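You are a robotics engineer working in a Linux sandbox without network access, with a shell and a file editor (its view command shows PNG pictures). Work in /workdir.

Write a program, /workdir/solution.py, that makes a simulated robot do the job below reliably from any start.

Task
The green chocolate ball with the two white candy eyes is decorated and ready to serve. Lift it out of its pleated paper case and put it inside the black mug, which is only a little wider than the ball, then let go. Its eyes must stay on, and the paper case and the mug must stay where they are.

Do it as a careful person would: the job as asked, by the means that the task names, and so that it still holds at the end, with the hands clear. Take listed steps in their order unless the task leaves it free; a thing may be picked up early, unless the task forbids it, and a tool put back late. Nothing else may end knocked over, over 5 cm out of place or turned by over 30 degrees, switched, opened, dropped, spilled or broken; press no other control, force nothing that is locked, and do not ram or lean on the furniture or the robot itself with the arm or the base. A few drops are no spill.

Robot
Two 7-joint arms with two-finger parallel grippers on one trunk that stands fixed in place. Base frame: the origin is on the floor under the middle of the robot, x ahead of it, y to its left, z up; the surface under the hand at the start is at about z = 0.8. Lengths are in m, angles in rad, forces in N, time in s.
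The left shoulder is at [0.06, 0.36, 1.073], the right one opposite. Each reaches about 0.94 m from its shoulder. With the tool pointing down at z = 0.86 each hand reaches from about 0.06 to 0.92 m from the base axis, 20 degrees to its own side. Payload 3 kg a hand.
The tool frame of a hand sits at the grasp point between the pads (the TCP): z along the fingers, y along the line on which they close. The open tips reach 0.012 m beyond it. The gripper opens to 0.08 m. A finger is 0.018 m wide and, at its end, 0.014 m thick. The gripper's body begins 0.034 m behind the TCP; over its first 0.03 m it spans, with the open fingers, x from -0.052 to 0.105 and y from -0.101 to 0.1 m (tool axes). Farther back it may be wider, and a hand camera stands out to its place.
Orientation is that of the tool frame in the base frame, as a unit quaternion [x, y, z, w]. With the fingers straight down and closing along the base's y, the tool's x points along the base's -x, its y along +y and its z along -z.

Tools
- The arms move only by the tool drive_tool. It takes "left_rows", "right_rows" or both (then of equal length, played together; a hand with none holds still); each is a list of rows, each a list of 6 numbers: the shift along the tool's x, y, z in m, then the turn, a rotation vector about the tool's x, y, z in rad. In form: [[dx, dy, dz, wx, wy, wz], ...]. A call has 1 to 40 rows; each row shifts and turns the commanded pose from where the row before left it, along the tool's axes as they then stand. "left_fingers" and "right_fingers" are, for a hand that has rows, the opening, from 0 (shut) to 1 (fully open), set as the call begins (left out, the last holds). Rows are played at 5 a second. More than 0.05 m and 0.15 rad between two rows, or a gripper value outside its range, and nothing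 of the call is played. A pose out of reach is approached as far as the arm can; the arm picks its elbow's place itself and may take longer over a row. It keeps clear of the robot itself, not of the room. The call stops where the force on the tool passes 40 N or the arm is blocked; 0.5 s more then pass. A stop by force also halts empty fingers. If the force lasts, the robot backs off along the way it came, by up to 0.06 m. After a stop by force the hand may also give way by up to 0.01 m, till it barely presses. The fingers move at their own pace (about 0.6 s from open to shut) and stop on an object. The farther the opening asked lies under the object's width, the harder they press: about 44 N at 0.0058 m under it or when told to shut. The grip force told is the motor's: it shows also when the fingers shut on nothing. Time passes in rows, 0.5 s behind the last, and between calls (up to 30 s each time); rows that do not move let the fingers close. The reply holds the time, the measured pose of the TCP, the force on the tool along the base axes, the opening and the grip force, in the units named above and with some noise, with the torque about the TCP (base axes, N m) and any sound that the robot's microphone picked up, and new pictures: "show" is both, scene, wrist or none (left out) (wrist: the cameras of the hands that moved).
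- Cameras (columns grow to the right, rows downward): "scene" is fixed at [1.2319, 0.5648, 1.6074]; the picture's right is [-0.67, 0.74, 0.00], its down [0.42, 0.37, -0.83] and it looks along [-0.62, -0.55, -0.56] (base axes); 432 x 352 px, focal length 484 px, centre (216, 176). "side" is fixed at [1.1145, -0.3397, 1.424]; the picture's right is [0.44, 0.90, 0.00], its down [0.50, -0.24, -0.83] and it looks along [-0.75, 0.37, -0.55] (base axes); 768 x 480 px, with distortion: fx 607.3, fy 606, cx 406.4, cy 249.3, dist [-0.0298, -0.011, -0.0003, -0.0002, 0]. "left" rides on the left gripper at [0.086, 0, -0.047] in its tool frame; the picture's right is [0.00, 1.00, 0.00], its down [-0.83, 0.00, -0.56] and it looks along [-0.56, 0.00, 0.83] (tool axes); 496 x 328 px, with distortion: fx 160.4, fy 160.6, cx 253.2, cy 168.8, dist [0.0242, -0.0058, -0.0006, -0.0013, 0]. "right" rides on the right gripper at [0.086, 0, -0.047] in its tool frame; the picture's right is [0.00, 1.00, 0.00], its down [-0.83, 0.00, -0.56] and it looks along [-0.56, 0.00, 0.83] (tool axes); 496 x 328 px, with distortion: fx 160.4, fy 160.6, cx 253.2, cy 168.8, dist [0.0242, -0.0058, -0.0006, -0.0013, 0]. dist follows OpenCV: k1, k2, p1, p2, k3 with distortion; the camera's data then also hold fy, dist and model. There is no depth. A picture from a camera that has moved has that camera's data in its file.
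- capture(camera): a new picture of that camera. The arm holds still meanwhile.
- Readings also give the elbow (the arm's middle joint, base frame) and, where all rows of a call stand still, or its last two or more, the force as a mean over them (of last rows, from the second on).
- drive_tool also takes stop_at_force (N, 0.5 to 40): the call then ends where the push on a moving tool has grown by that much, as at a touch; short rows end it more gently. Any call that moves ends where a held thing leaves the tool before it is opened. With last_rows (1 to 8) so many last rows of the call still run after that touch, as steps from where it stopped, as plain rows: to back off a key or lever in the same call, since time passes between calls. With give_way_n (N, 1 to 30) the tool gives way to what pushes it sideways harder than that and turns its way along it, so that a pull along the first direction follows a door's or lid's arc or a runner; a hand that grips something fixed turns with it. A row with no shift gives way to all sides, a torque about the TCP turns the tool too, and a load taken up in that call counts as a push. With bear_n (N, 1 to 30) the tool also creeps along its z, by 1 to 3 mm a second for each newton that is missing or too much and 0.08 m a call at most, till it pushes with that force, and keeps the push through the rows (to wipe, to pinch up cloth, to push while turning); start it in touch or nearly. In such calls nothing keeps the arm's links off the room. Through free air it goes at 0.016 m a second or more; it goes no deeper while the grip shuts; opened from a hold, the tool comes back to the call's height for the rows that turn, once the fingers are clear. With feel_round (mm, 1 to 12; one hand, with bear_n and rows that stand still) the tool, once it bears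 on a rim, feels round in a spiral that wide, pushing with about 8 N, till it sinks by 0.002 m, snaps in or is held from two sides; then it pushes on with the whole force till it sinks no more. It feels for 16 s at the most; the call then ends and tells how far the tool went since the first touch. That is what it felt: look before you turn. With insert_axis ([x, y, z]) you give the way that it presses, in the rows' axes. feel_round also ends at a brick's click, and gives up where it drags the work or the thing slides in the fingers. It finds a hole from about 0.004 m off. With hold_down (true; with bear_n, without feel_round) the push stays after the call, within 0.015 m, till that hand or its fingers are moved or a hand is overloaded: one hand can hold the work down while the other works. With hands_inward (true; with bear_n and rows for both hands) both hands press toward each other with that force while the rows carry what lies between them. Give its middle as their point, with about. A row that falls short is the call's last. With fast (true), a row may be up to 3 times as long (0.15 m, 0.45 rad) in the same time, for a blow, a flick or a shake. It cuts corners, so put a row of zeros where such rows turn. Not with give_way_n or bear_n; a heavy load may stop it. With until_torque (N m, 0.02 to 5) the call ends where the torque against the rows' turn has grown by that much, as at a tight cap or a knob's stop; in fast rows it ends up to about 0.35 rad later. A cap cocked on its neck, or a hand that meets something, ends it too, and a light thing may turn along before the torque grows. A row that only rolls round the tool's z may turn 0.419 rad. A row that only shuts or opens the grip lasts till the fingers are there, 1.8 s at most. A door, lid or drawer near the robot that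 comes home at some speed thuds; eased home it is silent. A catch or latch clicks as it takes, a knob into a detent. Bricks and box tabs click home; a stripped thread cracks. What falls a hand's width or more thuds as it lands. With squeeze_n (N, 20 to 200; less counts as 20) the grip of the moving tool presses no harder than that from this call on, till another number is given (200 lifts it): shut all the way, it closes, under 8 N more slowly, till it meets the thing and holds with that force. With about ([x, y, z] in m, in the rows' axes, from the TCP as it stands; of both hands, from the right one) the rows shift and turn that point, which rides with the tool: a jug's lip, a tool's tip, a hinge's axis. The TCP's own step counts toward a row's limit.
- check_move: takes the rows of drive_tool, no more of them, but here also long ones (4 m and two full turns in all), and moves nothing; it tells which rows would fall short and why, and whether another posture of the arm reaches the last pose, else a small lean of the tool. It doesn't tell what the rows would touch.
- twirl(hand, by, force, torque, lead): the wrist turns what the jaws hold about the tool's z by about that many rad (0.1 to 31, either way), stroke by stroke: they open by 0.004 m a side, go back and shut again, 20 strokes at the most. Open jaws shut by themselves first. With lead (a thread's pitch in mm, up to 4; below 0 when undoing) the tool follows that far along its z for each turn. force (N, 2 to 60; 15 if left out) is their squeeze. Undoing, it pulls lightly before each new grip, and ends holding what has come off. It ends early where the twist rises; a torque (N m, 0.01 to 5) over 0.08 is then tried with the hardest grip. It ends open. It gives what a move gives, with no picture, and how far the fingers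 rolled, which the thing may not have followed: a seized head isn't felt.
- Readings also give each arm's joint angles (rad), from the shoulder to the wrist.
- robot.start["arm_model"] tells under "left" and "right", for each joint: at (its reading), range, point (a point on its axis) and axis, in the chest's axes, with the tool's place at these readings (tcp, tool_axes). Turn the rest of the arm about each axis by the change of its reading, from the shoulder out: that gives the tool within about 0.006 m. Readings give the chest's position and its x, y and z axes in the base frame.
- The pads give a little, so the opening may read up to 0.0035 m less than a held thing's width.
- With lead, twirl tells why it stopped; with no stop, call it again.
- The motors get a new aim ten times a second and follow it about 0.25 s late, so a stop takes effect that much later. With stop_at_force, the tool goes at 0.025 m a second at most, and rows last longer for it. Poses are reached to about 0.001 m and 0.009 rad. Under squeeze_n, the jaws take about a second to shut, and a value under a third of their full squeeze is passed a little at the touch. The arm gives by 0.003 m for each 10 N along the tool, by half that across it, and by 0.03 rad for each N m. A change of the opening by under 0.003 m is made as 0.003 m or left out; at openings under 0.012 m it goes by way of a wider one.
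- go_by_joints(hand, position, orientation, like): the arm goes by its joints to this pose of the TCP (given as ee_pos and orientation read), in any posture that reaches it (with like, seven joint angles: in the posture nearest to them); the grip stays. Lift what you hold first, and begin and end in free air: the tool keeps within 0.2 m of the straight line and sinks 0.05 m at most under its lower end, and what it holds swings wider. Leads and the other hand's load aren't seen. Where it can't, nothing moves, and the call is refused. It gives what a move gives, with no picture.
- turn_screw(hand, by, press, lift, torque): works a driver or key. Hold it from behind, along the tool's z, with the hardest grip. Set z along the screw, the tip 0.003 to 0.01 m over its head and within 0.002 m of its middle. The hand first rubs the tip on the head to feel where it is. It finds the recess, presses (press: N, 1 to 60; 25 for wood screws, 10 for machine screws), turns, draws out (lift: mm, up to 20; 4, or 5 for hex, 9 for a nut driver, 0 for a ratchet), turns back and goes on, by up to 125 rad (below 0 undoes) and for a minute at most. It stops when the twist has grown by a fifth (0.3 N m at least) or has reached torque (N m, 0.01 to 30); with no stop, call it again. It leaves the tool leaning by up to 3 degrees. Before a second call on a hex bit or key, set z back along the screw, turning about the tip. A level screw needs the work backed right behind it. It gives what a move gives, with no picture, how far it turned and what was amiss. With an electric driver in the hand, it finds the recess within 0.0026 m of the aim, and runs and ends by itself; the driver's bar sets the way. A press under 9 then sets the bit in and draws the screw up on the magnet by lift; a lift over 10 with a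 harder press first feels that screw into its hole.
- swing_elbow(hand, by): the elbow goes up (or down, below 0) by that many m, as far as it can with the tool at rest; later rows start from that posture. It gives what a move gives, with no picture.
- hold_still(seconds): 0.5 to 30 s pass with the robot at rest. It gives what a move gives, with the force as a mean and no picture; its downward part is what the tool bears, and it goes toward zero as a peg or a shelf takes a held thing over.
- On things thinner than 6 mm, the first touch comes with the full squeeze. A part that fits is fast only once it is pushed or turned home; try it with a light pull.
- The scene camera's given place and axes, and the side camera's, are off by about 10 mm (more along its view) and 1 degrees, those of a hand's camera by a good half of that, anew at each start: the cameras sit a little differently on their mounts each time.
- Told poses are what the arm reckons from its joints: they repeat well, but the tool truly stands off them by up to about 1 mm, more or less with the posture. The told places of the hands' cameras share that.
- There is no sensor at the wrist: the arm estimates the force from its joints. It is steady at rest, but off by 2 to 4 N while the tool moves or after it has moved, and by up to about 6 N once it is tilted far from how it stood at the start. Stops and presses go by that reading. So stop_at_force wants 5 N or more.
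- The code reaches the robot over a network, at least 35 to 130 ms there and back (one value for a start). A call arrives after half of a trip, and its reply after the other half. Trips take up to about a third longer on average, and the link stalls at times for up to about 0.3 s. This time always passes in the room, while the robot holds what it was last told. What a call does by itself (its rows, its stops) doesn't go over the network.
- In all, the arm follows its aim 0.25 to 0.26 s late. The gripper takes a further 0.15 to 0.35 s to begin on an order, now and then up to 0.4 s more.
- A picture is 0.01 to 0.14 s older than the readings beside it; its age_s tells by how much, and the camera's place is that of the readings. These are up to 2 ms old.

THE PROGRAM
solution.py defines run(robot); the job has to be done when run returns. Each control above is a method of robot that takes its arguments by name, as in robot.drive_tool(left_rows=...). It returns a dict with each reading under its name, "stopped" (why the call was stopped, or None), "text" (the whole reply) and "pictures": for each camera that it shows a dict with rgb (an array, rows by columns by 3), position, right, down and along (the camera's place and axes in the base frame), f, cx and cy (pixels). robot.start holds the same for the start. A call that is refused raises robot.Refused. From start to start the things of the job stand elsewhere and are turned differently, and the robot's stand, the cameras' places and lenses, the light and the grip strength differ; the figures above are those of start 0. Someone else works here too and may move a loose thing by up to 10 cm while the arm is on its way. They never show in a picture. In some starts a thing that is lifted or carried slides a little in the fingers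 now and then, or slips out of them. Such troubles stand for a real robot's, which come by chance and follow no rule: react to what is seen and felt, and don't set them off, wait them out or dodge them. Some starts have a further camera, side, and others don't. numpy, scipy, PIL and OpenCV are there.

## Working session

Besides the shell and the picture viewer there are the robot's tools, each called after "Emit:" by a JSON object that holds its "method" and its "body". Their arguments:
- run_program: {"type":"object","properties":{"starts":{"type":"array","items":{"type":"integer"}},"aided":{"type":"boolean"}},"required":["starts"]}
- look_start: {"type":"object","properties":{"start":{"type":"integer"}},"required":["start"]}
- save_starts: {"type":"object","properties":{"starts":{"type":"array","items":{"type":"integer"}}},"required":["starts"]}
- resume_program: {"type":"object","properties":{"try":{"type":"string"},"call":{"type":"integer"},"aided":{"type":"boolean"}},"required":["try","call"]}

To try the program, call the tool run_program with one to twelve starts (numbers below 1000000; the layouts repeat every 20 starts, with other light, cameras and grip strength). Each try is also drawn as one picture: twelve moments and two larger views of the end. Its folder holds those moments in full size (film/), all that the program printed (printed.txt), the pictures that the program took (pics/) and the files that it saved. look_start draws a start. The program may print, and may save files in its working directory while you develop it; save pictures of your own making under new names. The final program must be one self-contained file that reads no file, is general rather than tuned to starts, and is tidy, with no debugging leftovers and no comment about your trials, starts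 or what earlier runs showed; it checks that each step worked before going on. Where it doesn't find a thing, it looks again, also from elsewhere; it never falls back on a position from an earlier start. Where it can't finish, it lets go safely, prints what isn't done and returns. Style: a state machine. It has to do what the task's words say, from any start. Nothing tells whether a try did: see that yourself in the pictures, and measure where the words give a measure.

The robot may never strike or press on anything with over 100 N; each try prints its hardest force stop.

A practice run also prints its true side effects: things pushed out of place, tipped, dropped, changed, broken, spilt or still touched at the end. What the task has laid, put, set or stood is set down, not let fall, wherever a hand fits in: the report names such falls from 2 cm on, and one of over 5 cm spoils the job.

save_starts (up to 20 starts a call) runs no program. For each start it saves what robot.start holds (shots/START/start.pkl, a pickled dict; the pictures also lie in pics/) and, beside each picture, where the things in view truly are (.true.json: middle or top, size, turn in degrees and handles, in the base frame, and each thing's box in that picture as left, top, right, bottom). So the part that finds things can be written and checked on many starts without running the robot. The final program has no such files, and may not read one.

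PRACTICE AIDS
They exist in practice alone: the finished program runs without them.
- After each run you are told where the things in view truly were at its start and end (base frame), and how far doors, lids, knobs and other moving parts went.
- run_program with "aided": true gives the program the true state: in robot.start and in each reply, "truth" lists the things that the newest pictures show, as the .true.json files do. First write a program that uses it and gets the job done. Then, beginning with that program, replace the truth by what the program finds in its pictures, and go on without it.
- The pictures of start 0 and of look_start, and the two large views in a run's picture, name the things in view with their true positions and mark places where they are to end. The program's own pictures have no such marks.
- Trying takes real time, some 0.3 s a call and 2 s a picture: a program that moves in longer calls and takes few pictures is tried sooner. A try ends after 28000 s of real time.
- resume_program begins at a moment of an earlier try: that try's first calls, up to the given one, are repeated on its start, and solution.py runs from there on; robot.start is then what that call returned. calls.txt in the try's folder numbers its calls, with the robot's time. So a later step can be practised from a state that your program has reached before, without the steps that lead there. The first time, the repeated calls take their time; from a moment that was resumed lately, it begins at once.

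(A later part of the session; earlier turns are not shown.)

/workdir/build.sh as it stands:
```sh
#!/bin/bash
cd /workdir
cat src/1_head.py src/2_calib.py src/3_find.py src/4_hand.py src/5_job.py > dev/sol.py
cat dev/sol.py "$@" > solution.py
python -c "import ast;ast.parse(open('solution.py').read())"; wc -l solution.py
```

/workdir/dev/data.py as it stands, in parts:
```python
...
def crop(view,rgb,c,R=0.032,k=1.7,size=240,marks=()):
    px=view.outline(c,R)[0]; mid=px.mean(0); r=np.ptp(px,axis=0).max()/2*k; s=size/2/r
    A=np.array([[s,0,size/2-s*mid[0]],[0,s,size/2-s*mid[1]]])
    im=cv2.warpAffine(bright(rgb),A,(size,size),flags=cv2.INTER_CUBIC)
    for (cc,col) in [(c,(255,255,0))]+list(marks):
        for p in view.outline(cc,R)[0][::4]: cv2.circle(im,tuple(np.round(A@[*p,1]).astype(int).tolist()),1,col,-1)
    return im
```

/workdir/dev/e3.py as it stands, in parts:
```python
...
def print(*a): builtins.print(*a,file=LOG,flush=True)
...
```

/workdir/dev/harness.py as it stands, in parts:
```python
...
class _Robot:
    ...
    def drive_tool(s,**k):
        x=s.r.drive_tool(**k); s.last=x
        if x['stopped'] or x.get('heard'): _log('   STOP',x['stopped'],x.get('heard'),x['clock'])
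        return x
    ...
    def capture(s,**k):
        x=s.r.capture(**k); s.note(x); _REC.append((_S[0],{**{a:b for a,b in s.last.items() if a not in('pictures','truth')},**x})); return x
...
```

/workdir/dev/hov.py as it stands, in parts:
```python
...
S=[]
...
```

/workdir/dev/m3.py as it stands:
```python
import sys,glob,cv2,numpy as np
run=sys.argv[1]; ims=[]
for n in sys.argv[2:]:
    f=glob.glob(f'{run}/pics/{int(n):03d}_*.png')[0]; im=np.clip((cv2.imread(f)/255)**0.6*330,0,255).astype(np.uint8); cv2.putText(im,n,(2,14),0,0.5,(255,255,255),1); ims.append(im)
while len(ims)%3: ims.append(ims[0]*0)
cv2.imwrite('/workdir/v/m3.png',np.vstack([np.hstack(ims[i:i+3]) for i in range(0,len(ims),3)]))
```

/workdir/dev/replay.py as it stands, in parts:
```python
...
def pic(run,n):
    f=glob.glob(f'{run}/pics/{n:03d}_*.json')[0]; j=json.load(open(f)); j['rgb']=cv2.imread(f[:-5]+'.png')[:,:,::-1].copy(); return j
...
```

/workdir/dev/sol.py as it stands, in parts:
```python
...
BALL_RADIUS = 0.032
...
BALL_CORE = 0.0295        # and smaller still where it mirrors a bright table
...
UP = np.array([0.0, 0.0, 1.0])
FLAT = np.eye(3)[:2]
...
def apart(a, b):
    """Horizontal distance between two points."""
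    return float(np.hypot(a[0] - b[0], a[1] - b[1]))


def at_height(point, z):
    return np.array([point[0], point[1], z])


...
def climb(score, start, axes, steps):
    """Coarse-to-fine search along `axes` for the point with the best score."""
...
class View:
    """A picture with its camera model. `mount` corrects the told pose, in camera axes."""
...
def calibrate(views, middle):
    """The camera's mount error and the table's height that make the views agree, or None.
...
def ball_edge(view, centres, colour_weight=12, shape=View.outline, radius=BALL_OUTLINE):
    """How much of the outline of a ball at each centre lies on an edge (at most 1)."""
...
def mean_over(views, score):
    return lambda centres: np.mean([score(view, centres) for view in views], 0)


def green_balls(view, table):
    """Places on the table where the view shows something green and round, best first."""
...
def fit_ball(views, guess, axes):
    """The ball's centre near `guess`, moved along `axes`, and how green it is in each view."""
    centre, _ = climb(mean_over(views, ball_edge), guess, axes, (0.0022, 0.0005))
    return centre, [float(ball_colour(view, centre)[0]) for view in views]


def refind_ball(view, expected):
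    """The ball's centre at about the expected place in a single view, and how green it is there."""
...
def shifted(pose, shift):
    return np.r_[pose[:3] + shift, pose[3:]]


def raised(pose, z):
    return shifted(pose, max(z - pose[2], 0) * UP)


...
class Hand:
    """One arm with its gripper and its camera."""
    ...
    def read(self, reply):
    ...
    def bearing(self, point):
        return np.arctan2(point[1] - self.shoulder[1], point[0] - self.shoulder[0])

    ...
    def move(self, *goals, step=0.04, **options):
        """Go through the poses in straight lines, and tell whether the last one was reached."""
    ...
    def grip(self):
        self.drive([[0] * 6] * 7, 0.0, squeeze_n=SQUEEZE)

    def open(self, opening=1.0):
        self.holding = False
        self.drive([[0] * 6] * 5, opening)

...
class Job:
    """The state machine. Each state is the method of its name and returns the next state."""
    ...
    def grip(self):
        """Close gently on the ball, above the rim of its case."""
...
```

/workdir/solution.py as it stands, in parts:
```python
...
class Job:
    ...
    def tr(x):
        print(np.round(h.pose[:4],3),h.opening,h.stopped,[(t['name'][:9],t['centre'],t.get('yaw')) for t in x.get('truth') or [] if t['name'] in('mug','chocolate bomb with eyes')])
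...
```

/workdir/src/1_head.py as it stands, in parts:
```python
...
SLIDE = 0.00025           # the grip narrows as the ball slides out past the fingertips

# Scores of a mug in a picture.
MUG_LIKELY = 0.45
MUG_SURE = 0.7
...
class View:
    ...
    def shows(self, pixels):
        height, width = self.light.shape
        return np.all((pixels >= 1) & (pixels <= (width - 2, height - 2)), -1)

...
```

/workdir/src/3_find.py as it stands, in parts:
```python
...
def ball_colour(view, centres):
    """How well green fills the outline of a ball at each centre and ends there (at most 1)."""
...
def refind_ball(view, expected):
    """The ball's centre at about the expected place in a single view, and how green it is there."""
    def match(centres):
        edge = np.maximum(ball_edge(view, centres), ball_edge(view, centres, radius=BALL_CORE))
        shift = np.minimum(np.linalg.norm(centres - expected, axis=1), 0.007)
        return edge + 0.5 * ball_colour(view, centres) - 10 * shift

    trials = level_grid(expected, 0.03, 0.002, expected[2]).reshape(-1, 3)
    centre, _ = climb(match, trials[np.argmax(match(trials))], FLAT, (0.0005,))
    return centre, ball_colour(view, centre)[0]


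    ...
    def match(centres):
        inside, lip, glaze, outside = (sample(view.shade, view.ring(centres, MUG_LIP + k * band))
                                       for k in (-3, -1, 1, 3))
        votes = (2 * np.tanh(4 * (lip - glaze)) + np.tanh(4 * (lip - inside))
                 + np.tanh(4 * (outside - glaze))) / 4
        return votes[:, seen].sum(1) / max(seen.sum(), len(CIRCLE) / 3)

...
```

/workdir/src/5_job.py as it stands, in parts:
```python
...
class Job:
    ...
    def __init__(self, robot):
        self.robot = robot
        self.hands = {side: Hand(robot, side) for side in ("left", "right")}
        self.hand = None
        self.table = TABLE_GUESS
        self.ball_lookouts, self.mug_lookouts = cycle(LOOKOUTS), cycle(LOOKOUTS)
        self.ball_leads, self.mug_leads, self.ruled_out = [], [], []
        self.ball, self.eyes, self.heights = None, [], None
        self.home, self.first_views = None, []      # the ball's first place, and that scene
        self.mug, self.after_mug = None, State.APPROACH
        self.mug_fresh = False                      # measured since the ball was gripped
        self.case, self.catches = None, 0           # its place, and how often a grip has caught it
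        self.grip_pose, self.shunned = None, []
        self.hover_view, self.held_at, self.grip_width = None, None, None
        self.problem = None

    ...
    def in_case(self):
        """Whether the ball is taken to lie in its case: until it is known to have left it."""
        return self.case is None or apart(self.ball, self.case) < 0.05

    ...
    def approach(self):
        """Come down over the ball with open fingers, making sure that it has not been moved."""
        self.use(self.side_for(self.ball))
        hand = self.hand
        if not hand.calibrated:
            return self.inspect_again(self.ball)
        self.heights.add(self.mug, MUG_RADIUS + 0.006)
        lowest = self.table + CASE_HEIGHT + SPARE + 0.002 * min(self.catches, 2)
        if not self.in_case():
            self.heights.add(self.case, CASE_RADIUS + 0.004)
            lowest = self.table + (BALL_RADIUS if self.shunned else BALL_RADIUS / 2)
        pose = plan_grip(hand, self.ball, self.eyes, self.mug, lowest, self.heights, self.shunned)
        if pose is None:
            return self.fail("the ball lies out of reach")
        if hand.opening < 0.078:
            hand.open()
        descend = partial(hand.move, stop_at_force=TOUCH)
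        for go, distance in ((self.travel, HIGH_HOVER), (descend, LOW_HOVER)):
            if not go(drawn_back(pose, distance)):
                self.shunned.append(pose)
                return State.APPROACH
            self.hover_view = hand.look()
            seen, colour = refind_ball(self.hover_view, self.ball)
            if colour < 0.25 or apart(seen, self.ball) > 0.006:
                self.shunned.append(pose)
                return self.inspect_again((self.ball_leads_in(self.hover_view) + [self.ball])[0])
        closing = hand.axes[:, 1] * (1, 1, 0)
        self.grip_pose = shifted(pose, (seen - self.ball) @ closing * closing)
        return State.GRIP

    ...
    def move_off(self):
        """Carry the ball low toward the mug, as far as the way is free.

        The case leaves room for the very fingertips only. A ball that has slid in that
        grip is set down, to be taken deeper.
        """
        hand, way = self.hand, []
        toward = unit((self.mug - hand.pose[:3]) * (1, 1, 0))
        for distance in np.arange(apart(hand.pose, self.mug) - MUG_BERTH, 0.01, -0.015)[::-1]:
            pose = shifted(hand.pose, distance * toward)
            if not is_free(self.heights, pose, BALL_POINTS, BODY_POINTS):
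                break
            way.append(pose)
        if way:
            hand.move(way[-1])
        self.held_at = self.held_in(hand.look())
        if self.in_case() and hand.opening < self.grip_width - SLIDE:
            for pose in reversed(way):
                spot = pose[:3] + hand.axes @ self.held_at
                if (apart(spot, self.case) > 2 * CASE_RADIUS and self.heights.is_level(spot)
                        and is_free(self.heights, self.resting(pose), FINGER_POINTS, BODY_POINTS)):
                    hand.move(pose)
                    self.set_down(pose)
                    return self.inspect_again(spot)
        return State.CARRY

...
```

Emit:
{"method": "resume_program", "body": {"try": "runs/031_start37007", "call": 49, "aided": true}}

```text
start 37007: the program ran to its end; ended at 96 s after 4 calls; force stops 0; side effects: none; picture: runs/035_start37007/film.png
truly, at the start (base frame, m): chocolate bomb with eyes middle [0.761, 0.053, 0.833], turned -90.0 degrees; mug middle [0.416, -0.251, 0.847], turned -111.0 degrees; right eye of the bomb middle [0.763, 0.044, 0.866], turned -116.0 degrees; skeleton hand ornament middle [0.748, 0.218, 0.821], turned -90.0 degrees; bat stopper middle [0.909, 0.003, 0.934], turned -95.0 degrees; paper case of the bomb with eyes middle [0.762, 0.05, 0.815], turned -70.0 degrees; round piping nozzle middle [0.622, -0.394, 0.814], turned -4.0 degrees; food brush middle [0.833, 0.02, 0.842], turned -111.0 degrees; short flameless candle middle [0.798, -0.188, 0.875], turned -50.0 degrees; tall flameless candle middle [0.959, 0.115, 0.895], turned -90.0 degrees; grass piping nozzle middle [0.701, -0.394, 0.814], turned -177.0 degrees; resin skull middle [0.934, 0.262, 0.875], turned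 -50.0 degrees; round-tip piping bag middle [0.619, -0.488, 0.82]; small bowl middle [0.817, -0.006, 0.82], turned -90.0 degrees; string lights middle [0.861, 0.078, 0.81]
truly, at the end (base frame, m): chocolate bomb with eyes middle [0.64, -0.02, 0.832], turned -37.0 degrees; mug middle [0.417, -0.298, 0.848], turned -109.0 degrees; round piping nozzle middle [0.622, -0.394, 0.814], turned -4.0 degrees; right eye of the bomb middle [0.663, 0.003, 0.841], turned -86.0 degrees; grass piping nozzle middle [0.701, -0.394, 0.814], turned -177.0 degrees; round-tip piping bag middle [0.619, -0.488, 0.82]; short flameless candle middle [0.798, -0.188, 0.875], turned -50.0 degrees; grass-tip piping bag middle [0.702, -0.488, 0.821]; candy eye middle [0.781, -0.398, 0.806], turned 40.0 degrees; candy eye middle [0.801, -0.39, 0.806], turned -170.0 degrees; paper case of the bomb with eyes middle [0.762, 0.05, 0.815], turned -70.0 degrees; candy eye middle [0.816, -0.382, 0.806], turned -180.0 degrees; eye dish middle [0.805, -0.41, 0.807], turned -90.0 degrees; small bowl middle [0.817, -0.006, 0.82], turned -90.0 degrees
[ 0.556 -0.122  0.893 -0.711] 0.0605 None [('chocolate', [0.556, -0.122, 0.874], -90.0), ('mug', [0.416, -0.251, 0.847], -111.0)]
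[ 0.452 -0.208  0.965 -0.947] 0.0 stopped in row 12 (left hand): the held thing left the tool; the commanded pose is now the measured one [('chocolate', [0.634, -0.032, 0.832], -61.0), ('mug', [0.417, -0.292, 0.848], -110.0)]
```

```bash
cd /workdir; cat >> solution.py <<'E'
    for i in range(4): tr(robot.capture(camera='left'))
    for i in range(4):
        robot.hold_still(seconds=0.5); tr(robot.capture(camera='left'))
E
```

```text
(no output)
```

Emit:
{"method": "resume_program", "body": {"try": "runs/031_start37007", "call": 49, "aided": true}}

```text
start 37007: the program ran to its end; ended at 106 s after 21 calls; force stops 0; side effects: none; picture: runs/036_start37007/film.png
truly, at the start (base frame, m): chocolate bomb with eyes middle [0.761, 0.053, 0.833], turned -90.0 degrees; mug middle [0.416, -0.251, 0.847], turned -111.0 degrees; right eye of the bomb middle [0.763, 0.044, 0.866], turned -116.0 degrees; skeleton hand ornament middle [0.748, 0.218, 0.821], turned -90.0 degrees; bat stopper middle [0.909, 0.003, 0.934], turned -95.0 degrees; paper case of the bomb with eyes middle [0.762, 0.05, 0.815], turned -70.0 degrees; round piping nozzle middle [0.622, -0.394, 0.814], turned -4.0 degrees; food brush middle [0.833, 0.02, 0.842], turned -111.0 degrees; short flameless candle middle [0.798, -0.188, 0.875], turned -50.0 degrees; tall flameless candle middle [0.959, 0.115, 0.895], turned -90.0 degrees; grass piping nozzle middle [0.701, -0.394, 0.814], turned -177.0 degrees; resin skull middle [0.934, 0.262, 0.875], turned -50.0 degrees; round-tip piping bag middle [0.619, -0.488, 0.82]; small bowl middle [0.817, -0.006, 0.82], turned -90.0 degrees; string lights middle [0.861, 0.078, 0.81]
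truly, at the end (base frame, m): chocolate bomb with eyes middle [0.842, -0.134, 0.832], turned 139.0 degrees; mug middle [0.416, -0.251, 0.847], turned -111.0 degrees; round piping nozzle middle [0.622, -0.394, 0.814], turned -4.0 degrees; short flameless candle middle [0.798, -0.188, 0.875], turned -50.0 degrees; grass piping nozzle middle [0.701, -0.394, 0.814], turned -177.0 degrees; round-tip piping bag middle [0.619, -0.488, 0.82]; right eye of the bomb middle [0.832, -0.161, 0.851], turned 85.0 degrees; grass-tip piping bag middle [0.702, -0.488, 0.821]; candy eye middle [0.781, -0.398, 0.806], turned 40.0 degrees; paper case of the bomb with eyes middle [0.762, 0.05, 0.815], turned -70.0 degrees; candy eye middle [0.801, -0.39, 0.806], turned -170.0 degrees; small bowl middle [0.819, -0.004, 0.82], turned -89.0 degrees; candy eye middle [0.816, -0.382, 0.806], turned -180.0 degrees; eye dish middle [0.805, -0.41, 0.807], turned -90.0 degrees; food brush middle [0.835, 0.021, 0.842], turned -103.0 degrees; skull stopper middle [0.906, -0.122, 0.945], turned -108.0 degrees
[ 0.556 -0.122  0.893 -0.711] 0.0605 None [('chocolate', [0.556, -0.122, 0.874], -90.0), ('mug', [0.416, -0.251, 0.847], -111.0)]
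[ 0.422 -0.233  0.964 -1.022] 0.0605 None [('chocolate', [0.423, -0.233, 0.945], -108.0), ('mug', [0.416, -0.251, 0.847], -111.0)]
[ 0.484 -0.182  0.964 -1.019] 0.0605 None [('chocolate', [0.484, -0.181, 0.945], -107.0), ('mug', [0.416, -0.251, 0.847], -111.0)]
[ 0.475 -0.191  0.965 -1.022] 0.0794 None [('chocolate', [0.842, -0.134, 0.832], 139.0), ('mug', [0.416, -0.251, 0.847], -111.0)]
[ 0.475 -0.191  0.965 -1.022] 0.0794 None [('chocolate', [0.842, -0.134, 0.832], 139.0), ('mug', [0.416, -0.251, 0.847], -111.0)]
[ 0.475 -0.191  0.965 -1.022] 0.0794 None [('chocolate', [0.842, -0.134, 0.832], 139.0), ('mug', [0.416, -0.251, 0.847], -111.0)]
[ 0.475 -0.191  0.965 -1.022] 0.0794 None [('chocolate', [0.842, -0.134, 0.832], 139.0), ('mug', [0.416, -0.251, 0.847], -111.0)]
[ 0.475 -0.191  0.965 -1.022] 0.0794 None [('chocolate', [0.842, -0.134, 0.832], 139.0), ('mug', [0.416, -0.251, 0.847], -111.0)]
[ 0.475 -0.191  0.965 -1.022] 0.0794 None [('chocolate', [0.842, -0.134, 0.832], 139.0), ('mug', [0.416, -0.251, 0.847], -111.0)]
[ 0.475 -0.191  0.965 -1.022] 0.0794 None [('chocolate', [0.842, -0.134, 0.832], 139.0), ('mug', [0.416, -0.251, 0.847], -111.0)]
[ 0.475 -0.191  0.965 -1.022] 0.0794 None [('chocolate', [0.842, -0.134, 0.832], 139.0), ('mug', [0.416, -0.251, 0.847], -111.0)]
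[ 0.475 -0.191  0.965 -1.022] 0.0794 None [('chocolate', [0.842, -0.134, 0.832], 139.0), ('mug', [0.416, -0.251, 0.847], -111.0)]
```

```bash
cd /workdir; cat dev/sol.py > solution.py; cat >> solution.py <<'E'

def run(robot):
    def tr(x):
        print(np.round(h.pose[:4],3),h.opening,h.stopped,[(t['name'][:9],t['centre'],t.get('yaw')) for t in x.get('truth') or [] if t['name'] in('mug','chocolate bomb with eyes')])
    class R:
        pass
    x=robot.drive_tool(left_rows=[[0]*6]); r=R(); r.start=x; r.drive_tool=robot.drive_tool
    h=Hand(r,'left')
    h.move(shifted(h.pose,-0.042*UP),step=0.01,stop_at_force=6); h.open()
    p=raised(h.pose,0.9648); h.move(p); tr(robot.capture(camera='left'))
    g=np.array([0.423,-0.233,0.9648,h.bearing((0.423,-0.233)),0,0])
    h.move(g,step=0.02); tr(robot.capture(camera='left'))
    robot.hold_still(seconds=1); tr(robot.capture(camera='left'))
    h.move(p,step=0.02); h.grip(); tr(robot.capture(camera='left'))
    h.move(g,step=0.02); tr(robot.capture(camera='left'))
    robot.hold_still(seconds=1); tr(robot.capture(camera='left'))
E
```

```text
(no output)
```

Emit:
{"method": "resume_program", "body": {"try": "runs/031_start37007", "call": 49, "aided": true}}

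```text
start 37007: the program ran to its end; ended at 113 s after 16 calls; force stops 0; side effects: none; picture: runs/037_start37007/film.png
truly, at the start (base frame, m): chocolate bomb with eyes middle [0.761, 0.053, 0.833], turned -90.0 degrees; mug middle [0.416, -0.251, 0.847], turned -111.0 degrees; right eye of the bomb middle [0.763, 0.044, 0.866], turned -116.0 degrees; skeleton hand ornament middle [0.748, 0.218, 0.821], turned -90.0 degrees; bat stopper middle [0.909, 0.003, 0.934], turned -95.0 degrees; paper case of the bomb with eyes middle [0.762, 0.05, 0.815], turned -70.0 degrees; round piping nozzle middle [0.622, -0.394, 0.814], turned -4.0 degrees; food brush middle [0.833, 0.02, 0.842], turned -111.0 degrees; short flameless candle middle [0.798, -0.188, 0.875], turned -50.0 degrees; tall flameless candle middle [0.959, 0.115, 0.895], turned -90.0 degrees; grass piping nozzle middle [0.701, -0.394, 0.814], turned -177.0 degrees; resin skull middle [0.934, 0.262, 0.875], turned -50.0 degrees; round-tip piping bag middle [0.619, -0.488, 0.82]; small bowl middle [0.817, -0.006, 0.82], turned -90.0 degrees; string lights middle [0.861, 0.078, 0.81]
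truly, at the end (base frame, m): chocolate bomb with eyes middle [0.555, -0.122, 0.832], turned -90.0 degrees; mug middle [0.418, -0.313, 0.847], turned -106.0 degrees; right eye of the bomb middle [0.557, -0.131, 0.865], turned -116.0 degrees; left eye of the bomb middle [0.549, -0.115, 0.865], turned -79.0 degrees; round piping nozzle middle [0.622, -0.394, 0.814], turned -4.0 degrees; round-tip piping bag middle [0.619, -0.488, 0.82]; grass piping nozzle middle [0.701, -0.394, 0.814], turned -177.0 degrees; short flameless candle middle [0.798, -0.188, 0.875], turned -50.0 degrees; grass-tip piping bag middle [0.702, -0.488, 0.821]; candy eye middle [0.781, -0.398, 0.806], turned 40.0 degrees; candy eye middle [0.801, -0.39, 0.806], turned -170.0 degrees; candy eye middle [0.816, -0.382, 0.806], turned -180.0 degrees
[ 0.555 -0.121  0.965 -0.711] 0.0794 None [('chocolate', [0.555, -0.122, 0.832], -90.0), ('mug', [0.416, -0.251, 0.847], -111.0)]
[ 0.424 -0.233  0.964 -1.018] 0.0794 None [('chocolate', [0.555, -0.122, 0.832], -90.0), ('mug', [0.418, -0.313, 0.847], -106.0)]
[ 0.424 -0.233  0.964 -1.018] 0.0794 None [('chocolate', [0.555, -0.122, 0.832], -90.0), ('mug', [0.418, -0.313, 0.847], -106.0)]
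[ 0.556 -0.122  0.965 -0.713] 0.0 None [('chocolate', [0.555, -0.122, 0.832], -90.0), ('mug', [0.418, -0.313, 0.847], -106.0)]
[ 0.423 -0.233  0.965 -1.018] 0.0 None [('chocolate', [0.555, -0.122, 0.832], -90.0), ('mug', [0.418, -0.313, 0.847], -106.0)]
[ 0.423 -0.233  0.965 -1.018] 0.0 None [('chocolate', [0.555, -0.122, 0.832], -90.0), ('mug', [0.418, -0.313, 0.847], -106.0)]
```

```bash
cd /workdir; ./build.sh; python dev/m3.py runs/031_start35005 60 75 80 92 98 100 114 122 128; sed -n 44,112p runs/031_start35005/calls.txt | tr '\n' ';' | sed 's/drive_tool/d/g; s/capture/c/g; s/ s / /g'
```

```text
1132 solution.py
44 90.4 d;45 90.5 c;46 93.0 d;47 93.2 c;48 94.0 d;49 97.0 d;50 99.0 d;51 100.5 d;52 103.9 d;53 104.0 c;54 106.7 d;55 106.8 c;56 110.5 d;57 110.6 c;58 113.9 d;59 114.0 c;60 116.8 d;61 117.0 c;62 125.6 d;63 125.7 c;64 129.1 d;65 129.2 c;66 132.0 d;67 133.1 swing_elbow;68 133.2 c;69 136.9 d;70 137.8 swing_elbow;71 138.0 c;72 141.2 d;73 141.3 c;74 144.2 d;75 144.3 c;76 153.6 d;77 154.7 swing_elbow;78 154.8 c;79 158.7 d;80 158.8 c;81 161.5 d;82 162.5 swing_elbow;83 162.6 c;84 165.3 d;85 166.5 swing_elbow;86 166.7 c;87 170.3 d;88 171.2 swing_elbow;89 171.4 c;90 174.6 d;91 175.5 swing_elbow;92 175.7 c;93 178.6 d;94 178.7 c;95 186.7 d;96 188.5 swing_elbow;97 188.6 c;98 192.5 d;99 192.6 c;100 195.4 d;101 198.3 d;102 200.1 d;103 201.3 d;104 201.5 c;105 203.1 d;106 204.3 d;107 206.7 d;108 208.2 d;109 208.5 c;110 211.6 d;111 211.7 c;112 214.4 d;
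```

View /workdir/v/m3.png

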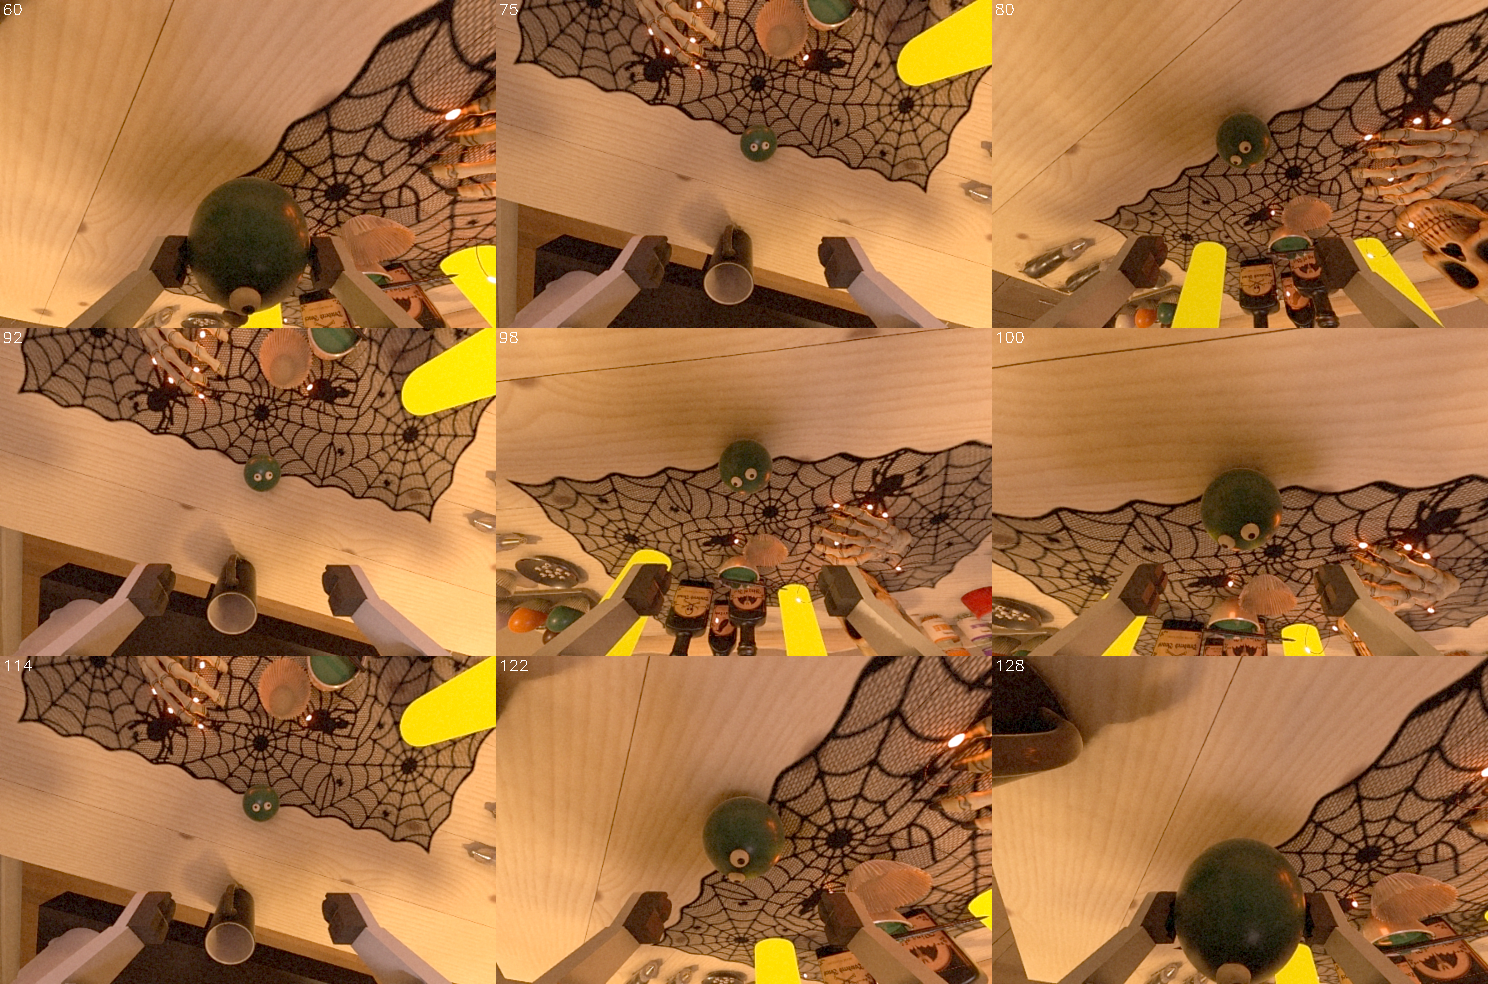

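```bash
cd /workdir; cat > dev/rp3.py <<'E'
from replay import *
run='runs/031_start35005'
V=[View(pic(run,n),np.zeros(6)) for n in (6,9,11,14,17)]
M,T=calibrate(V,np.array([0.762,0.053,0.8])); print(M*1e3,T)
ims=[]
for ids,hs,aim in (((6,9,11,14,17),(22,25),(0.762,0.053)),([67,70,72,75,77],(80,),(0.59,0.03)),([82,86,89,92,94],(98,100),(0.59,0.03)),([104,107,111,114,116],(120,122),(0.59,0.03))):
    P=[pic(run,n) for n in ids]; V=[View(p,M) for p in P]
    near=[pl for v in V[2:] for pl in green_balls(v,T) if apart(pl,aim)<0.04]
    rough,_=climb(mean_over(V,ball_colour),near[0],np.eye(3),(0.004,))
    c,col=fit_ball(V,rough,np.eye(3)); print('3d',c*1e3,np.array(col)*100)
    if abs(c[2]-T-BALL_RADIUS)<0.005: c,_=fit_ball(V,at_height(c,T+BALL_RADIUS+0.0005),FLAT)
    print('flat',c*1e3)
    row=[crop(vv,pp['rgb'],c,size=200) for vv,pp in zip(V,P)]
    for h in hs:
        p=pic(run,h); v=View(p,M); s,col=refind_ball(v,c); print('  hover',h,(s-c)*1e3,round(col,2),'old',(fit_ball([v],c,FLAT)[0]-c)*1e3); row.append(crop(v,p['rgb'],c,size=200,marks=[(s,(0,0,255))]))
    while len(row)<7: row.append(row[0]*0)
    ims.append(np.hstack(row))
cv2.imwrite('v/r.png',np.vstack(ims))
E
python dev/rp3.py
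```

```text
[ 3.2 -0.6 11.   6.4  0.3 -3.4] 0.8000303945474946
3d [763.   52.  834.2] [79.3 56.6 49.7 64.2 57.7]
flat [763.5  51.5 832.5]
  hover 22 [1.  1.5 0. ] 0.59 old [1.  1.7 0. ]
  hover 25 [-2.   0.5  0. ] 0.52 old [0.5 3.2 0. ]
3d [592.8  31.2 833.5] [54.1 53.9 52.  54.5 51.4]
flat [593.3  31.2 832.5]
  hover 80 [0.5 0.5 0. ] 0.19 old [0. 1. 0.]
3d [593.4  31.2 833.5] [55.  57.7 49.6 59.7 53.8]
flat [593.4  31.2 832.5]
  hover 98 [-2. -2.  0.] 0.4 old [-0.7  1.5  0. ]
  hover 100 [-1.5 -1.5  0. ] 0.25 old [-1.2 -0.5  0. ]
3d [593.7  31.5 833.1] [53.1 54.2 51.  58.6 55.4]
flat [594.2  31.  832.5]
  hover 120 [0. 0. 0.] 0.48 old [-1.  0.  0.]
  hover 122 [-1.   0.5  0. ] 0.52 old [-0.7  0.7  0. ]
```

View /workdir/v/r.png

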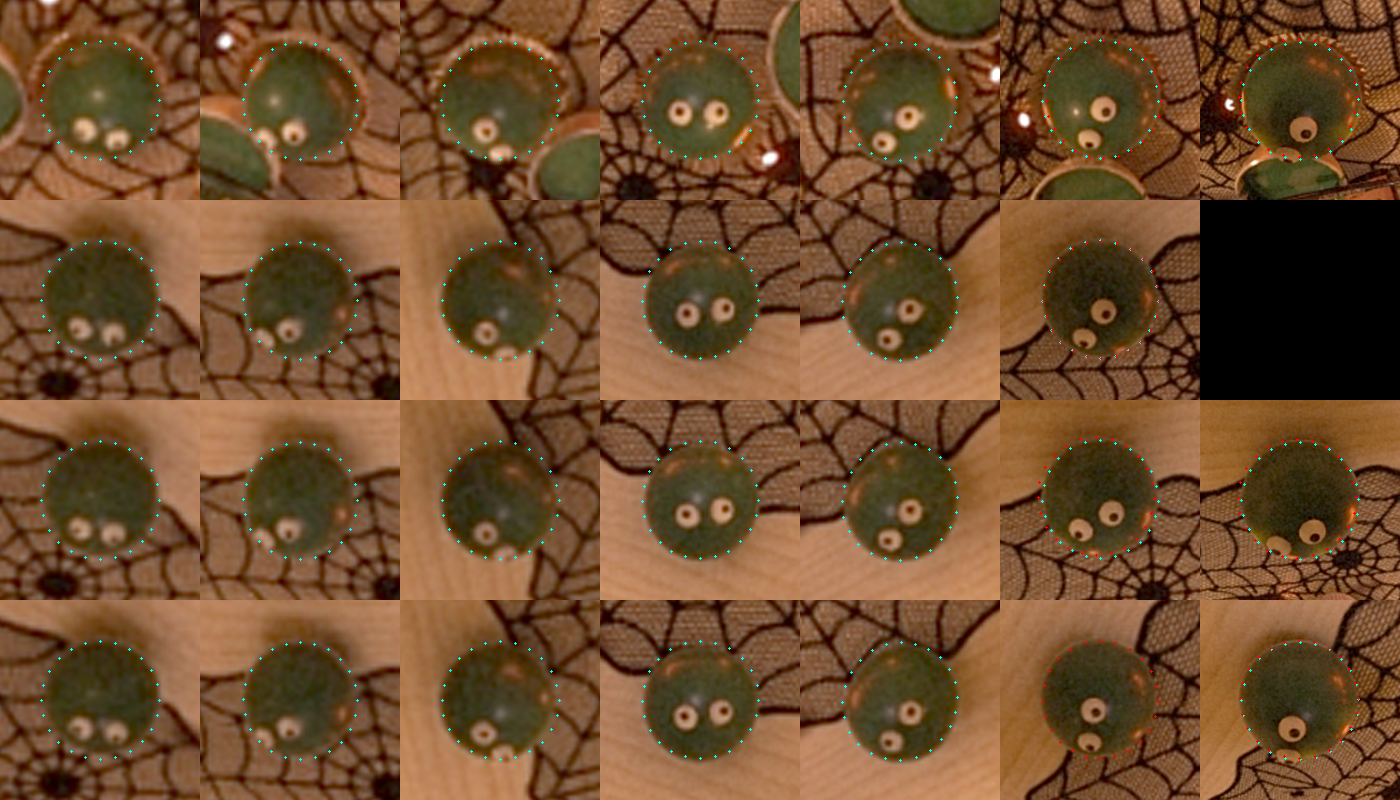

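```bash
cd /workdir; python - <<'E'
s=open('dev/hov.py').read()
a=s.index('def now')
s=s[:a]+'''
M=np.array([3.2,-0.6,11.,6.4,0.3,-3.4])*1e-3
for h in (80,98,100,120,122): S.append(('dark%d'%h,View(pic('runs/031_start35005',h),M),np.array([0.5935,0.0312,0.8325])))
rng=np.random.default_rng(1)
def ev(v,g):
    s,col=refind_ball(v,g); e=max(ball_edge(v,s)[0],ball_edge(v,s,radius=BALL_CORE)[0]); return apart(s,g),e,col
T=np.array([ev(v,b) for n,v,b in S]); print('true: edge',np.percentile(T[:,1],[0,1,5,50])*100,'col',np.percentile(T[:,2],[0,1,5,50])*100,'sum',np.percentile(T[:,1]+.5*T[:,2],[0,1,5,50])*100); print(T[-9:]*[1e3,100,100])
F=[]
for n,v,b in S:
    for r in range(5):
        a=rng.uniform(0,6.28); F.append(ev(v,b+rng.uniform(0.035,0.11)*np.array([np.cos(a),np.sin(a),0])))
F=np.array(F); F=F[F[:,0]<0.006]; print(len(F),'of',5*len(S),'false: edge',np.percentile(F[:,1],[50,95,99,100])*100,'col',np.percentile(F[:,2],[50,95,99,100])*100,'sum',np.percentile(F[:,1]+.5*F[:,2],[50,95,99,100])*100)
print('pass col>.25',(F[:,2]>.25).sum(),[(t,((F[:,1]+.5*F[:,2])>t).sum(),((T[:,1]+.5*T[:,2])<t).sum()) for t in (.5,.55,.6,.65,.7)])
'''
open('dev/hov6.py','w').write(s)
E
python dev/hov6.py
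```

```text
264
true: edge [63.4 70.1 73.  85.4] col [17.2 30.8 46.2 65.8] sum [ 81.3  91.5 101.7 117.2]
[[ 3.9 82.1 93. ]
 [ 3.2 81.7 94. ]
 [ 3.2 82.  92.9]
 [ 3.6 81.2 90.9]
 [ 1.  72.7 17.2]
 [ 3.2 87.6 39.9]
 [ 1.6 73.3 27.5]
 [ 0.  78.5 46.2]
 [ 0.5 73.1 52.5]]
66 of 1345 false: edge [56.8 65.6 79.3 86.6] col [ 0.  39.6 72.7 75.8] sum [ 56.8  80.2 114.4 122.2]
pass col>.25 4 [(0.5, np.int64(48), np.int64(0)), (0.55, np.int64(39), np.int64(0)), (0.6, np.int64(22), np.int64(0)), (0.65, np.int64(6), np.int64(0)), (0.7, np.int64(4), np.int64(0))]
```

```bash
cd /workdir; python - <<'E'
s=open('src/3_find.py').read()
s=s.replace('''in a single view, and how green it is there."""''','''in a single view, and how well it shows."""''')
s=s.replace('''    centre, _ = climb(match, trials[np.argmax(match(trials))], FLAT, (0.0005,))
    return centre, ball_colour(view, centre)[0]
''','''    return climb(match, trials[np.argmax(match(trials))], FLAT, (0.0005,))
''')
open('src/3_find.py','w').write(s)
s=open('src/1_head.py').read()
s=s.replace('''# Scores of a mug in a picture.
''','''# Scores of the ball and of a mug in a picture.
BALL_SURE = 0.7
''')
open('src/1_head.py','w').write(s)
s=open('src/5_job.py').read()
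s=s.replace('''            seen, colour = refind_ball(self.hover_view, self.ball)
            if colour < 0.25 or''','''            seen, score = refind_ball(self.hover_view, self.ball)
            if score < BALL_SURE or''')
s=s.replace('''        The case leaves room for the very fingertips only. A ball that has slid in that
        grip is set down, to be taken deeper.
        """
        hand, way = self.hand, []
''','''        A ball that has slid out past the fingertips is set down, to be taken deeper.
        """
        hand, way = self.hand, [self.hand.pose]
''')
s=s.replace('''        if way:
            hand.move(way[-1])
''','''        if len(way) > 1:
            hand.move(way[-1])
''')
s=s.replace('''        if self.in_case() and hand.opening < self.grip_width - SLIDE:
''','''        if hand.opening < self.grip_width - SLIDE and self.regrips < 4:
            self.regrips += 1
''')
s=s.replace('''        self.grip_pose, self.shunned = None, []
''','''        self.grip_pose, self.shunned, self.regrips = None, [], 0
''')
open('src/5_job.py','w').write(s)
E
./build.sh dev/harness.py; sed -n '/def move_off/,/return State.CARRY/p' solution.py
```

```text
1200 solution.py
    def move_off(self):
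        """Carry the ball low toward the mug, as far as the way is free.

        A ball that has slid out past the fingertips is set down, to be taken deeper.
        """
        hand, way = self.hand, [self.hand.pose]
        toward = unit((self.mug - hand.pose[:3]) * (1, 1, 0))
        for distance in np.arange(apart(hand.pose, self.mug) - MUG_BERTH, 0.01, -0.015)[::-1]:
            pose = shifted(hand.pose, distance * toward)
            if not is_free(self.heights, pose, BALL_POINTS, BODY_POINTS):
                break
            way.append(pose)
        if len(way) > 1:
            hand.move(way[-1])
        self.held_at = self.held_in(hand.look())
        if hand.opening < self.grip_width - SLIDE and self.regrips < 4:
            self.regrips += 1
            for pose in reversed(way):
                spot = pose[:3] + hand.axes @ self.held_at
                if (apart(spot, self.case) > 2 * CASE_RADIUS and self.heights.is_level(spot)
                        and is_free(self.heights, self.resting(pose), FINGER_POINTS, BODY_POINTS)):
                    hand.move(pose)
                    self.set_down(pose)
                    return self.inspect_again(spot)
        return State.CARRY
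```

Emit:
{"method": "run_program", "body": {"starts": [37007,35005,38008,116], "aided": true}}

```text
start 37007: the program ran to its end; ended at 59 s after 32 calls; force stops 0; side effects: none; picture: runs/038_start37007/film.png
truly, at the start (base frame, m): chocolate bomb with eyes middle [0.761, 0.053, 0.833], turned -90.0 degrees; mug middle [0.416, -0.251, 0.847], turned -111.0 degrees; right eye of the bomb middle [0.763, 0.044, 0.866], turned -116.0 degrees; skeleton hand ornament middle [0.748, 0.218, 0.821], turned -90.0 degrees; bat stopper middle [0.909, 0.003, 0.934], turned -95.0 degrees; paper case of the bomb with eyes middle [0.762, 0.05, 0.815], turned -70.0 degrees; round piping nozzle middle [0.622, -0.394, 0.814], turned -4.0 degrees; food brush middle [0.833, 0.02, 0.842], turned -111.0 degrees; short flameless candle middle [0.798, -0.188, 0.875], turned -50.0 degrees; tall flameless candle middle [0.959, 0.115, 0.895], turned -90.0 degrees; grass piping nozzle middle [0.701, -0.394, 0.814], turned -177.0 degrees; resin skull middle [0.934, 0.262, 0.875], turned -50.0 degrees; round-tip piping bag middle [0.619, -0.488, 0.82]; small bowl middle [0.817, -0.006, 0.82], turned -90.0 degrees; string lights middle [0.861, 0.078, 0.81]
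truly, at the end (base frame, m): chocolate bomb with eyes middle [0.422, -0.234, 0.839], turned -99.0 degrees; mug middle [0.416, -0.251, 0.847], turned -111.0 degrees; right eye of the bomb middle [0.422, -0.244, 0.872], turned -125.0 degrees; left eye of the bomb middle [0.417, -0.227, 0.872], turned -88.0 degrees; round piping nozzle middle [0.622, -0.394, 0.814], turned -4.0 degrees; round-tip piping bag middle [0.619, -0.488, 0.82]; grass piping nozzle middle [0.701, -0.394, 0.814], turned -177.0 degrees; grass-tip piping bag middle [0.702, -0.488, 0.821]; short flameless candle middle [0.798, -0.188, 0.875], turned -50.0 degrees; candy eye middle [0.781, -0.398, 0.806], turned 40.0 degrees; candy eye middle [0.801, -0.39, 0.806], turned -170.0 degrees; eye dish middle [0.805, -0.41, 0.807], turned -90.0 degrees; candy eye middle [0.816, -0.382, 0.806], turned -180.0 degrees
The ball is in the mug.

start 35005: the program ran to its end; ended at 60 s after 32 calls; force stops 0; side effects: none; picture: runs/038_start35005/film.png
truly, at the start (base frame, m): chocolate bomb with eyes middle [0.762, 0.053, 0.833], turned -90.0 degrees; mug middle [0.388, 0.019, 0.847], turned 20.0 degrees; left eye of the bomb middle [0.756, 0.059, 0.866], turned -79.0 degrees; skeleton hand ornament middle [0.748, 0.217, 0.821], turned -90.0 degrees; right eye of the bomb middle [0.763, 0.043, 0.866], turned -116.0 degrees; short flameless candle middle [0.798, -0.188, 0.875], turned -50.0 degrees; round piping nozzle middle [0.622, -0.394, 0.814], turned -4.0 degrees; paper case of the bomb with eyes middle [0.762, 0.05, 0.815], turned -70.0 degrees
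truly, at the end (base frame, m): chocolate bomb with eyes middle [0.371, 0.013, 0.839], turned -97.0 degrees; mug middle [0.388, 0.019, 0.847], turned 20.0 degrees; right eye of the bomb middle [0.372, 0.003, 0.872], turned -123.0 degrees; left eye of the bomb middle [0.366, 0.02, 0.872], turned -86.0 degrees; paper case of the bomb with eyes middle [0.762, 0.05, 0.815], turned -70.0 degrees
The ball is in the mug.

start 38008: the program ran to its end; ended at 103 s after 57 calls; force stops 0; side effects: none; picture: runs/038_start38008/film.png
truly, at the start (base frame, m): chocolate bomb with eyes middle [0.711, 0.003, 0.833], turned -90.0 degrees; mug middle [0.326, -0.05, 0.847], turned -68.0 degrees; skull stopper middle [0.856, -0.172, 0.945], turned -108.0 degrees; short flameless candle middle [0.748, -0.238, 0.875], turned -50.0 degrees; skeleton hand ornament middle [0.698, 0.167, 0.821], turned -90.0 degrees; bat stopper middle [0.859, -0.047, 0.934], turned -95.0 degrees; potion bottle middle [0.856, -0.172, 0.864], turned -108.0 degrees; left eye of the bomb middle [0.705, 0.009, 0.866], turned -79.0 degrees; right eye of the bomb middle [0.713, -0.007, 0.866], turned -116.0 degrees; raven stopper middle [0.957, -0.115, 0.954], turned -98.0 degrees; remote off button middle [0.616, 0.52, 0.815], slid to -0.0 (shut 0.0, open 0.002); grass piping nozzle middle [0.651, -0.444, 0.814], turned -177.0 degrees; remote on button middle [0.651, 0.52, 0.815], slid to -0.0 (shut 0.0, open 0.002); round piping nozzle middle [0.572, -0.444, 0.814], turned -4.0 degrees; food brush middle [0.783, -0.03, 0.842], turned -111.0 degrees; candle remote middle [0.63, 0.52, 0.807], turned -90.0 degrees
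truly, at the end (base frame, m): chocolate bomb with eyes middle [0.319, -0.033, 0.839], turned -107.0 degrees; mug middle [0.326, -0.05, 0.847], turned -68.0 degrees; right eye of the bomb middle [0.318, -0.043, 0.872], turned -133.0 degrees; left eye of the bomb middle [0.315, -0.025, 0.872], turned -96.0 degrees; round-tip piping bag middle [0.569, -0.538, 0.82]; paper case of the bomb with eyes middle [0.711, -0.001, 0.815], turned -70.0 degrees
truly, parts that move: remote off button slides from 0 (shut) to 2 (open) mm: -0 at the start, -0 to -0 on the way, -0 at the end; remote on button slides from 0 (shut) to 2 (open) mm: -0 at the start, -0 to -0 on the way, -0 at the end
The ball is in the mug.

start 116: the program ran to its end; ended at 59 s after 32 calls; force stops 0; side effects: none; picture: runs/038_start116/film.png
truly, at the start (base frame, m): chocolate bomb with eyes middle [0.762, 0.103, 0.833], turned -90.0 degrees; mug middle [0.468, -0.047, 0.847], turned -33.0 degrees; skeleton hand ornament middle [0.748, 0.267, 0.821], turned -90.0 degrees; round piping nozzle middle [0.622, -0.344, 0.814], turned -4.0 degrees; right eye of the bomb middle [0.763, 0.093, 0.866], turned -116.0 degrees; grass piping nozzle middle [0.701, -0.344, 0.814], turned -177.0 degrees; round-tip piping bag middle [0.619, -0.438, 0.82]; short flameless candle middle [0.798, -0.138, 0.875], turned -50.0 degrees; paper case of the bomb with eyes middle [0.762, 0.1, 0.815], turned -70.0 degrees; grass-tip piping bag middle [0.702, -0.438, 0.821]; resin skull middle [0.934, 0.312, 0.875], turned -50.0 degrees; food brush middle [0.833, 0.07, 0.842], turned -111.0 degrees; bat stopper middle [0.909, 0.053, 0.934], turned -95.0 degrees; string lights middle [0.861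, 0.128, 0.81]; tall flameless candle middle [0.959, 0.165, 0.895], turned -90.0 degrees; small bowl middle [0.817, 0.044, 0.82], turned -90.0 degrees
truly, at the end (base frame, m): chocolate bomb with eyes middle [0.455, -0.038, 0.839], turned -80.0 degrees; mug middle [0.468, -0.047, 0.847], turned -33.0 degrees; right eye of the bomb middle [0.457, -0.047, 0.872], turned -106.0 degrees; left eye of the bomb middle [0.447, -0.032, 0.872], turned -69.0 degrees; short flameless candle middle [0.798, -0.138, 0.875], turned -50.0 degrees; round piping nozzle middle [0.622, -0.344, 0.814], turned -4.0 degrees; paper case of the bomb with eyes middle [0.762, 0.1, 0.815], turned -70.0 degrees; grass piping nozzle middle [0.701, -0.344, 0.814], turned -177.0 degrees; small bowl middle [0.817, 0.044, 0.82], turned -90.0 degrees; food brush middle [0.833, 0.07, 0.842], turned -111.0 degrees; skull stopper middle [0.906, -0.072, 0.945], turned -108.0 degrees; round-tip piping bag middle [0.619, -0.438, 0.82]; bat stopper middle [0.909, 0.053, 0.934], turned -95.0 degrees
The ball is in the mug.
```

```bash
cd /workdir; cat > dev/slide.py <<'E'

_mo=Job.move_off
def _mo2(self):
    self.grip_width+=0.001
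    return _mo(self)
Job.move_off=_mo2
E
./build.sh dev/harness.py dev/slide.py
```

```text
1206 solution.py
```

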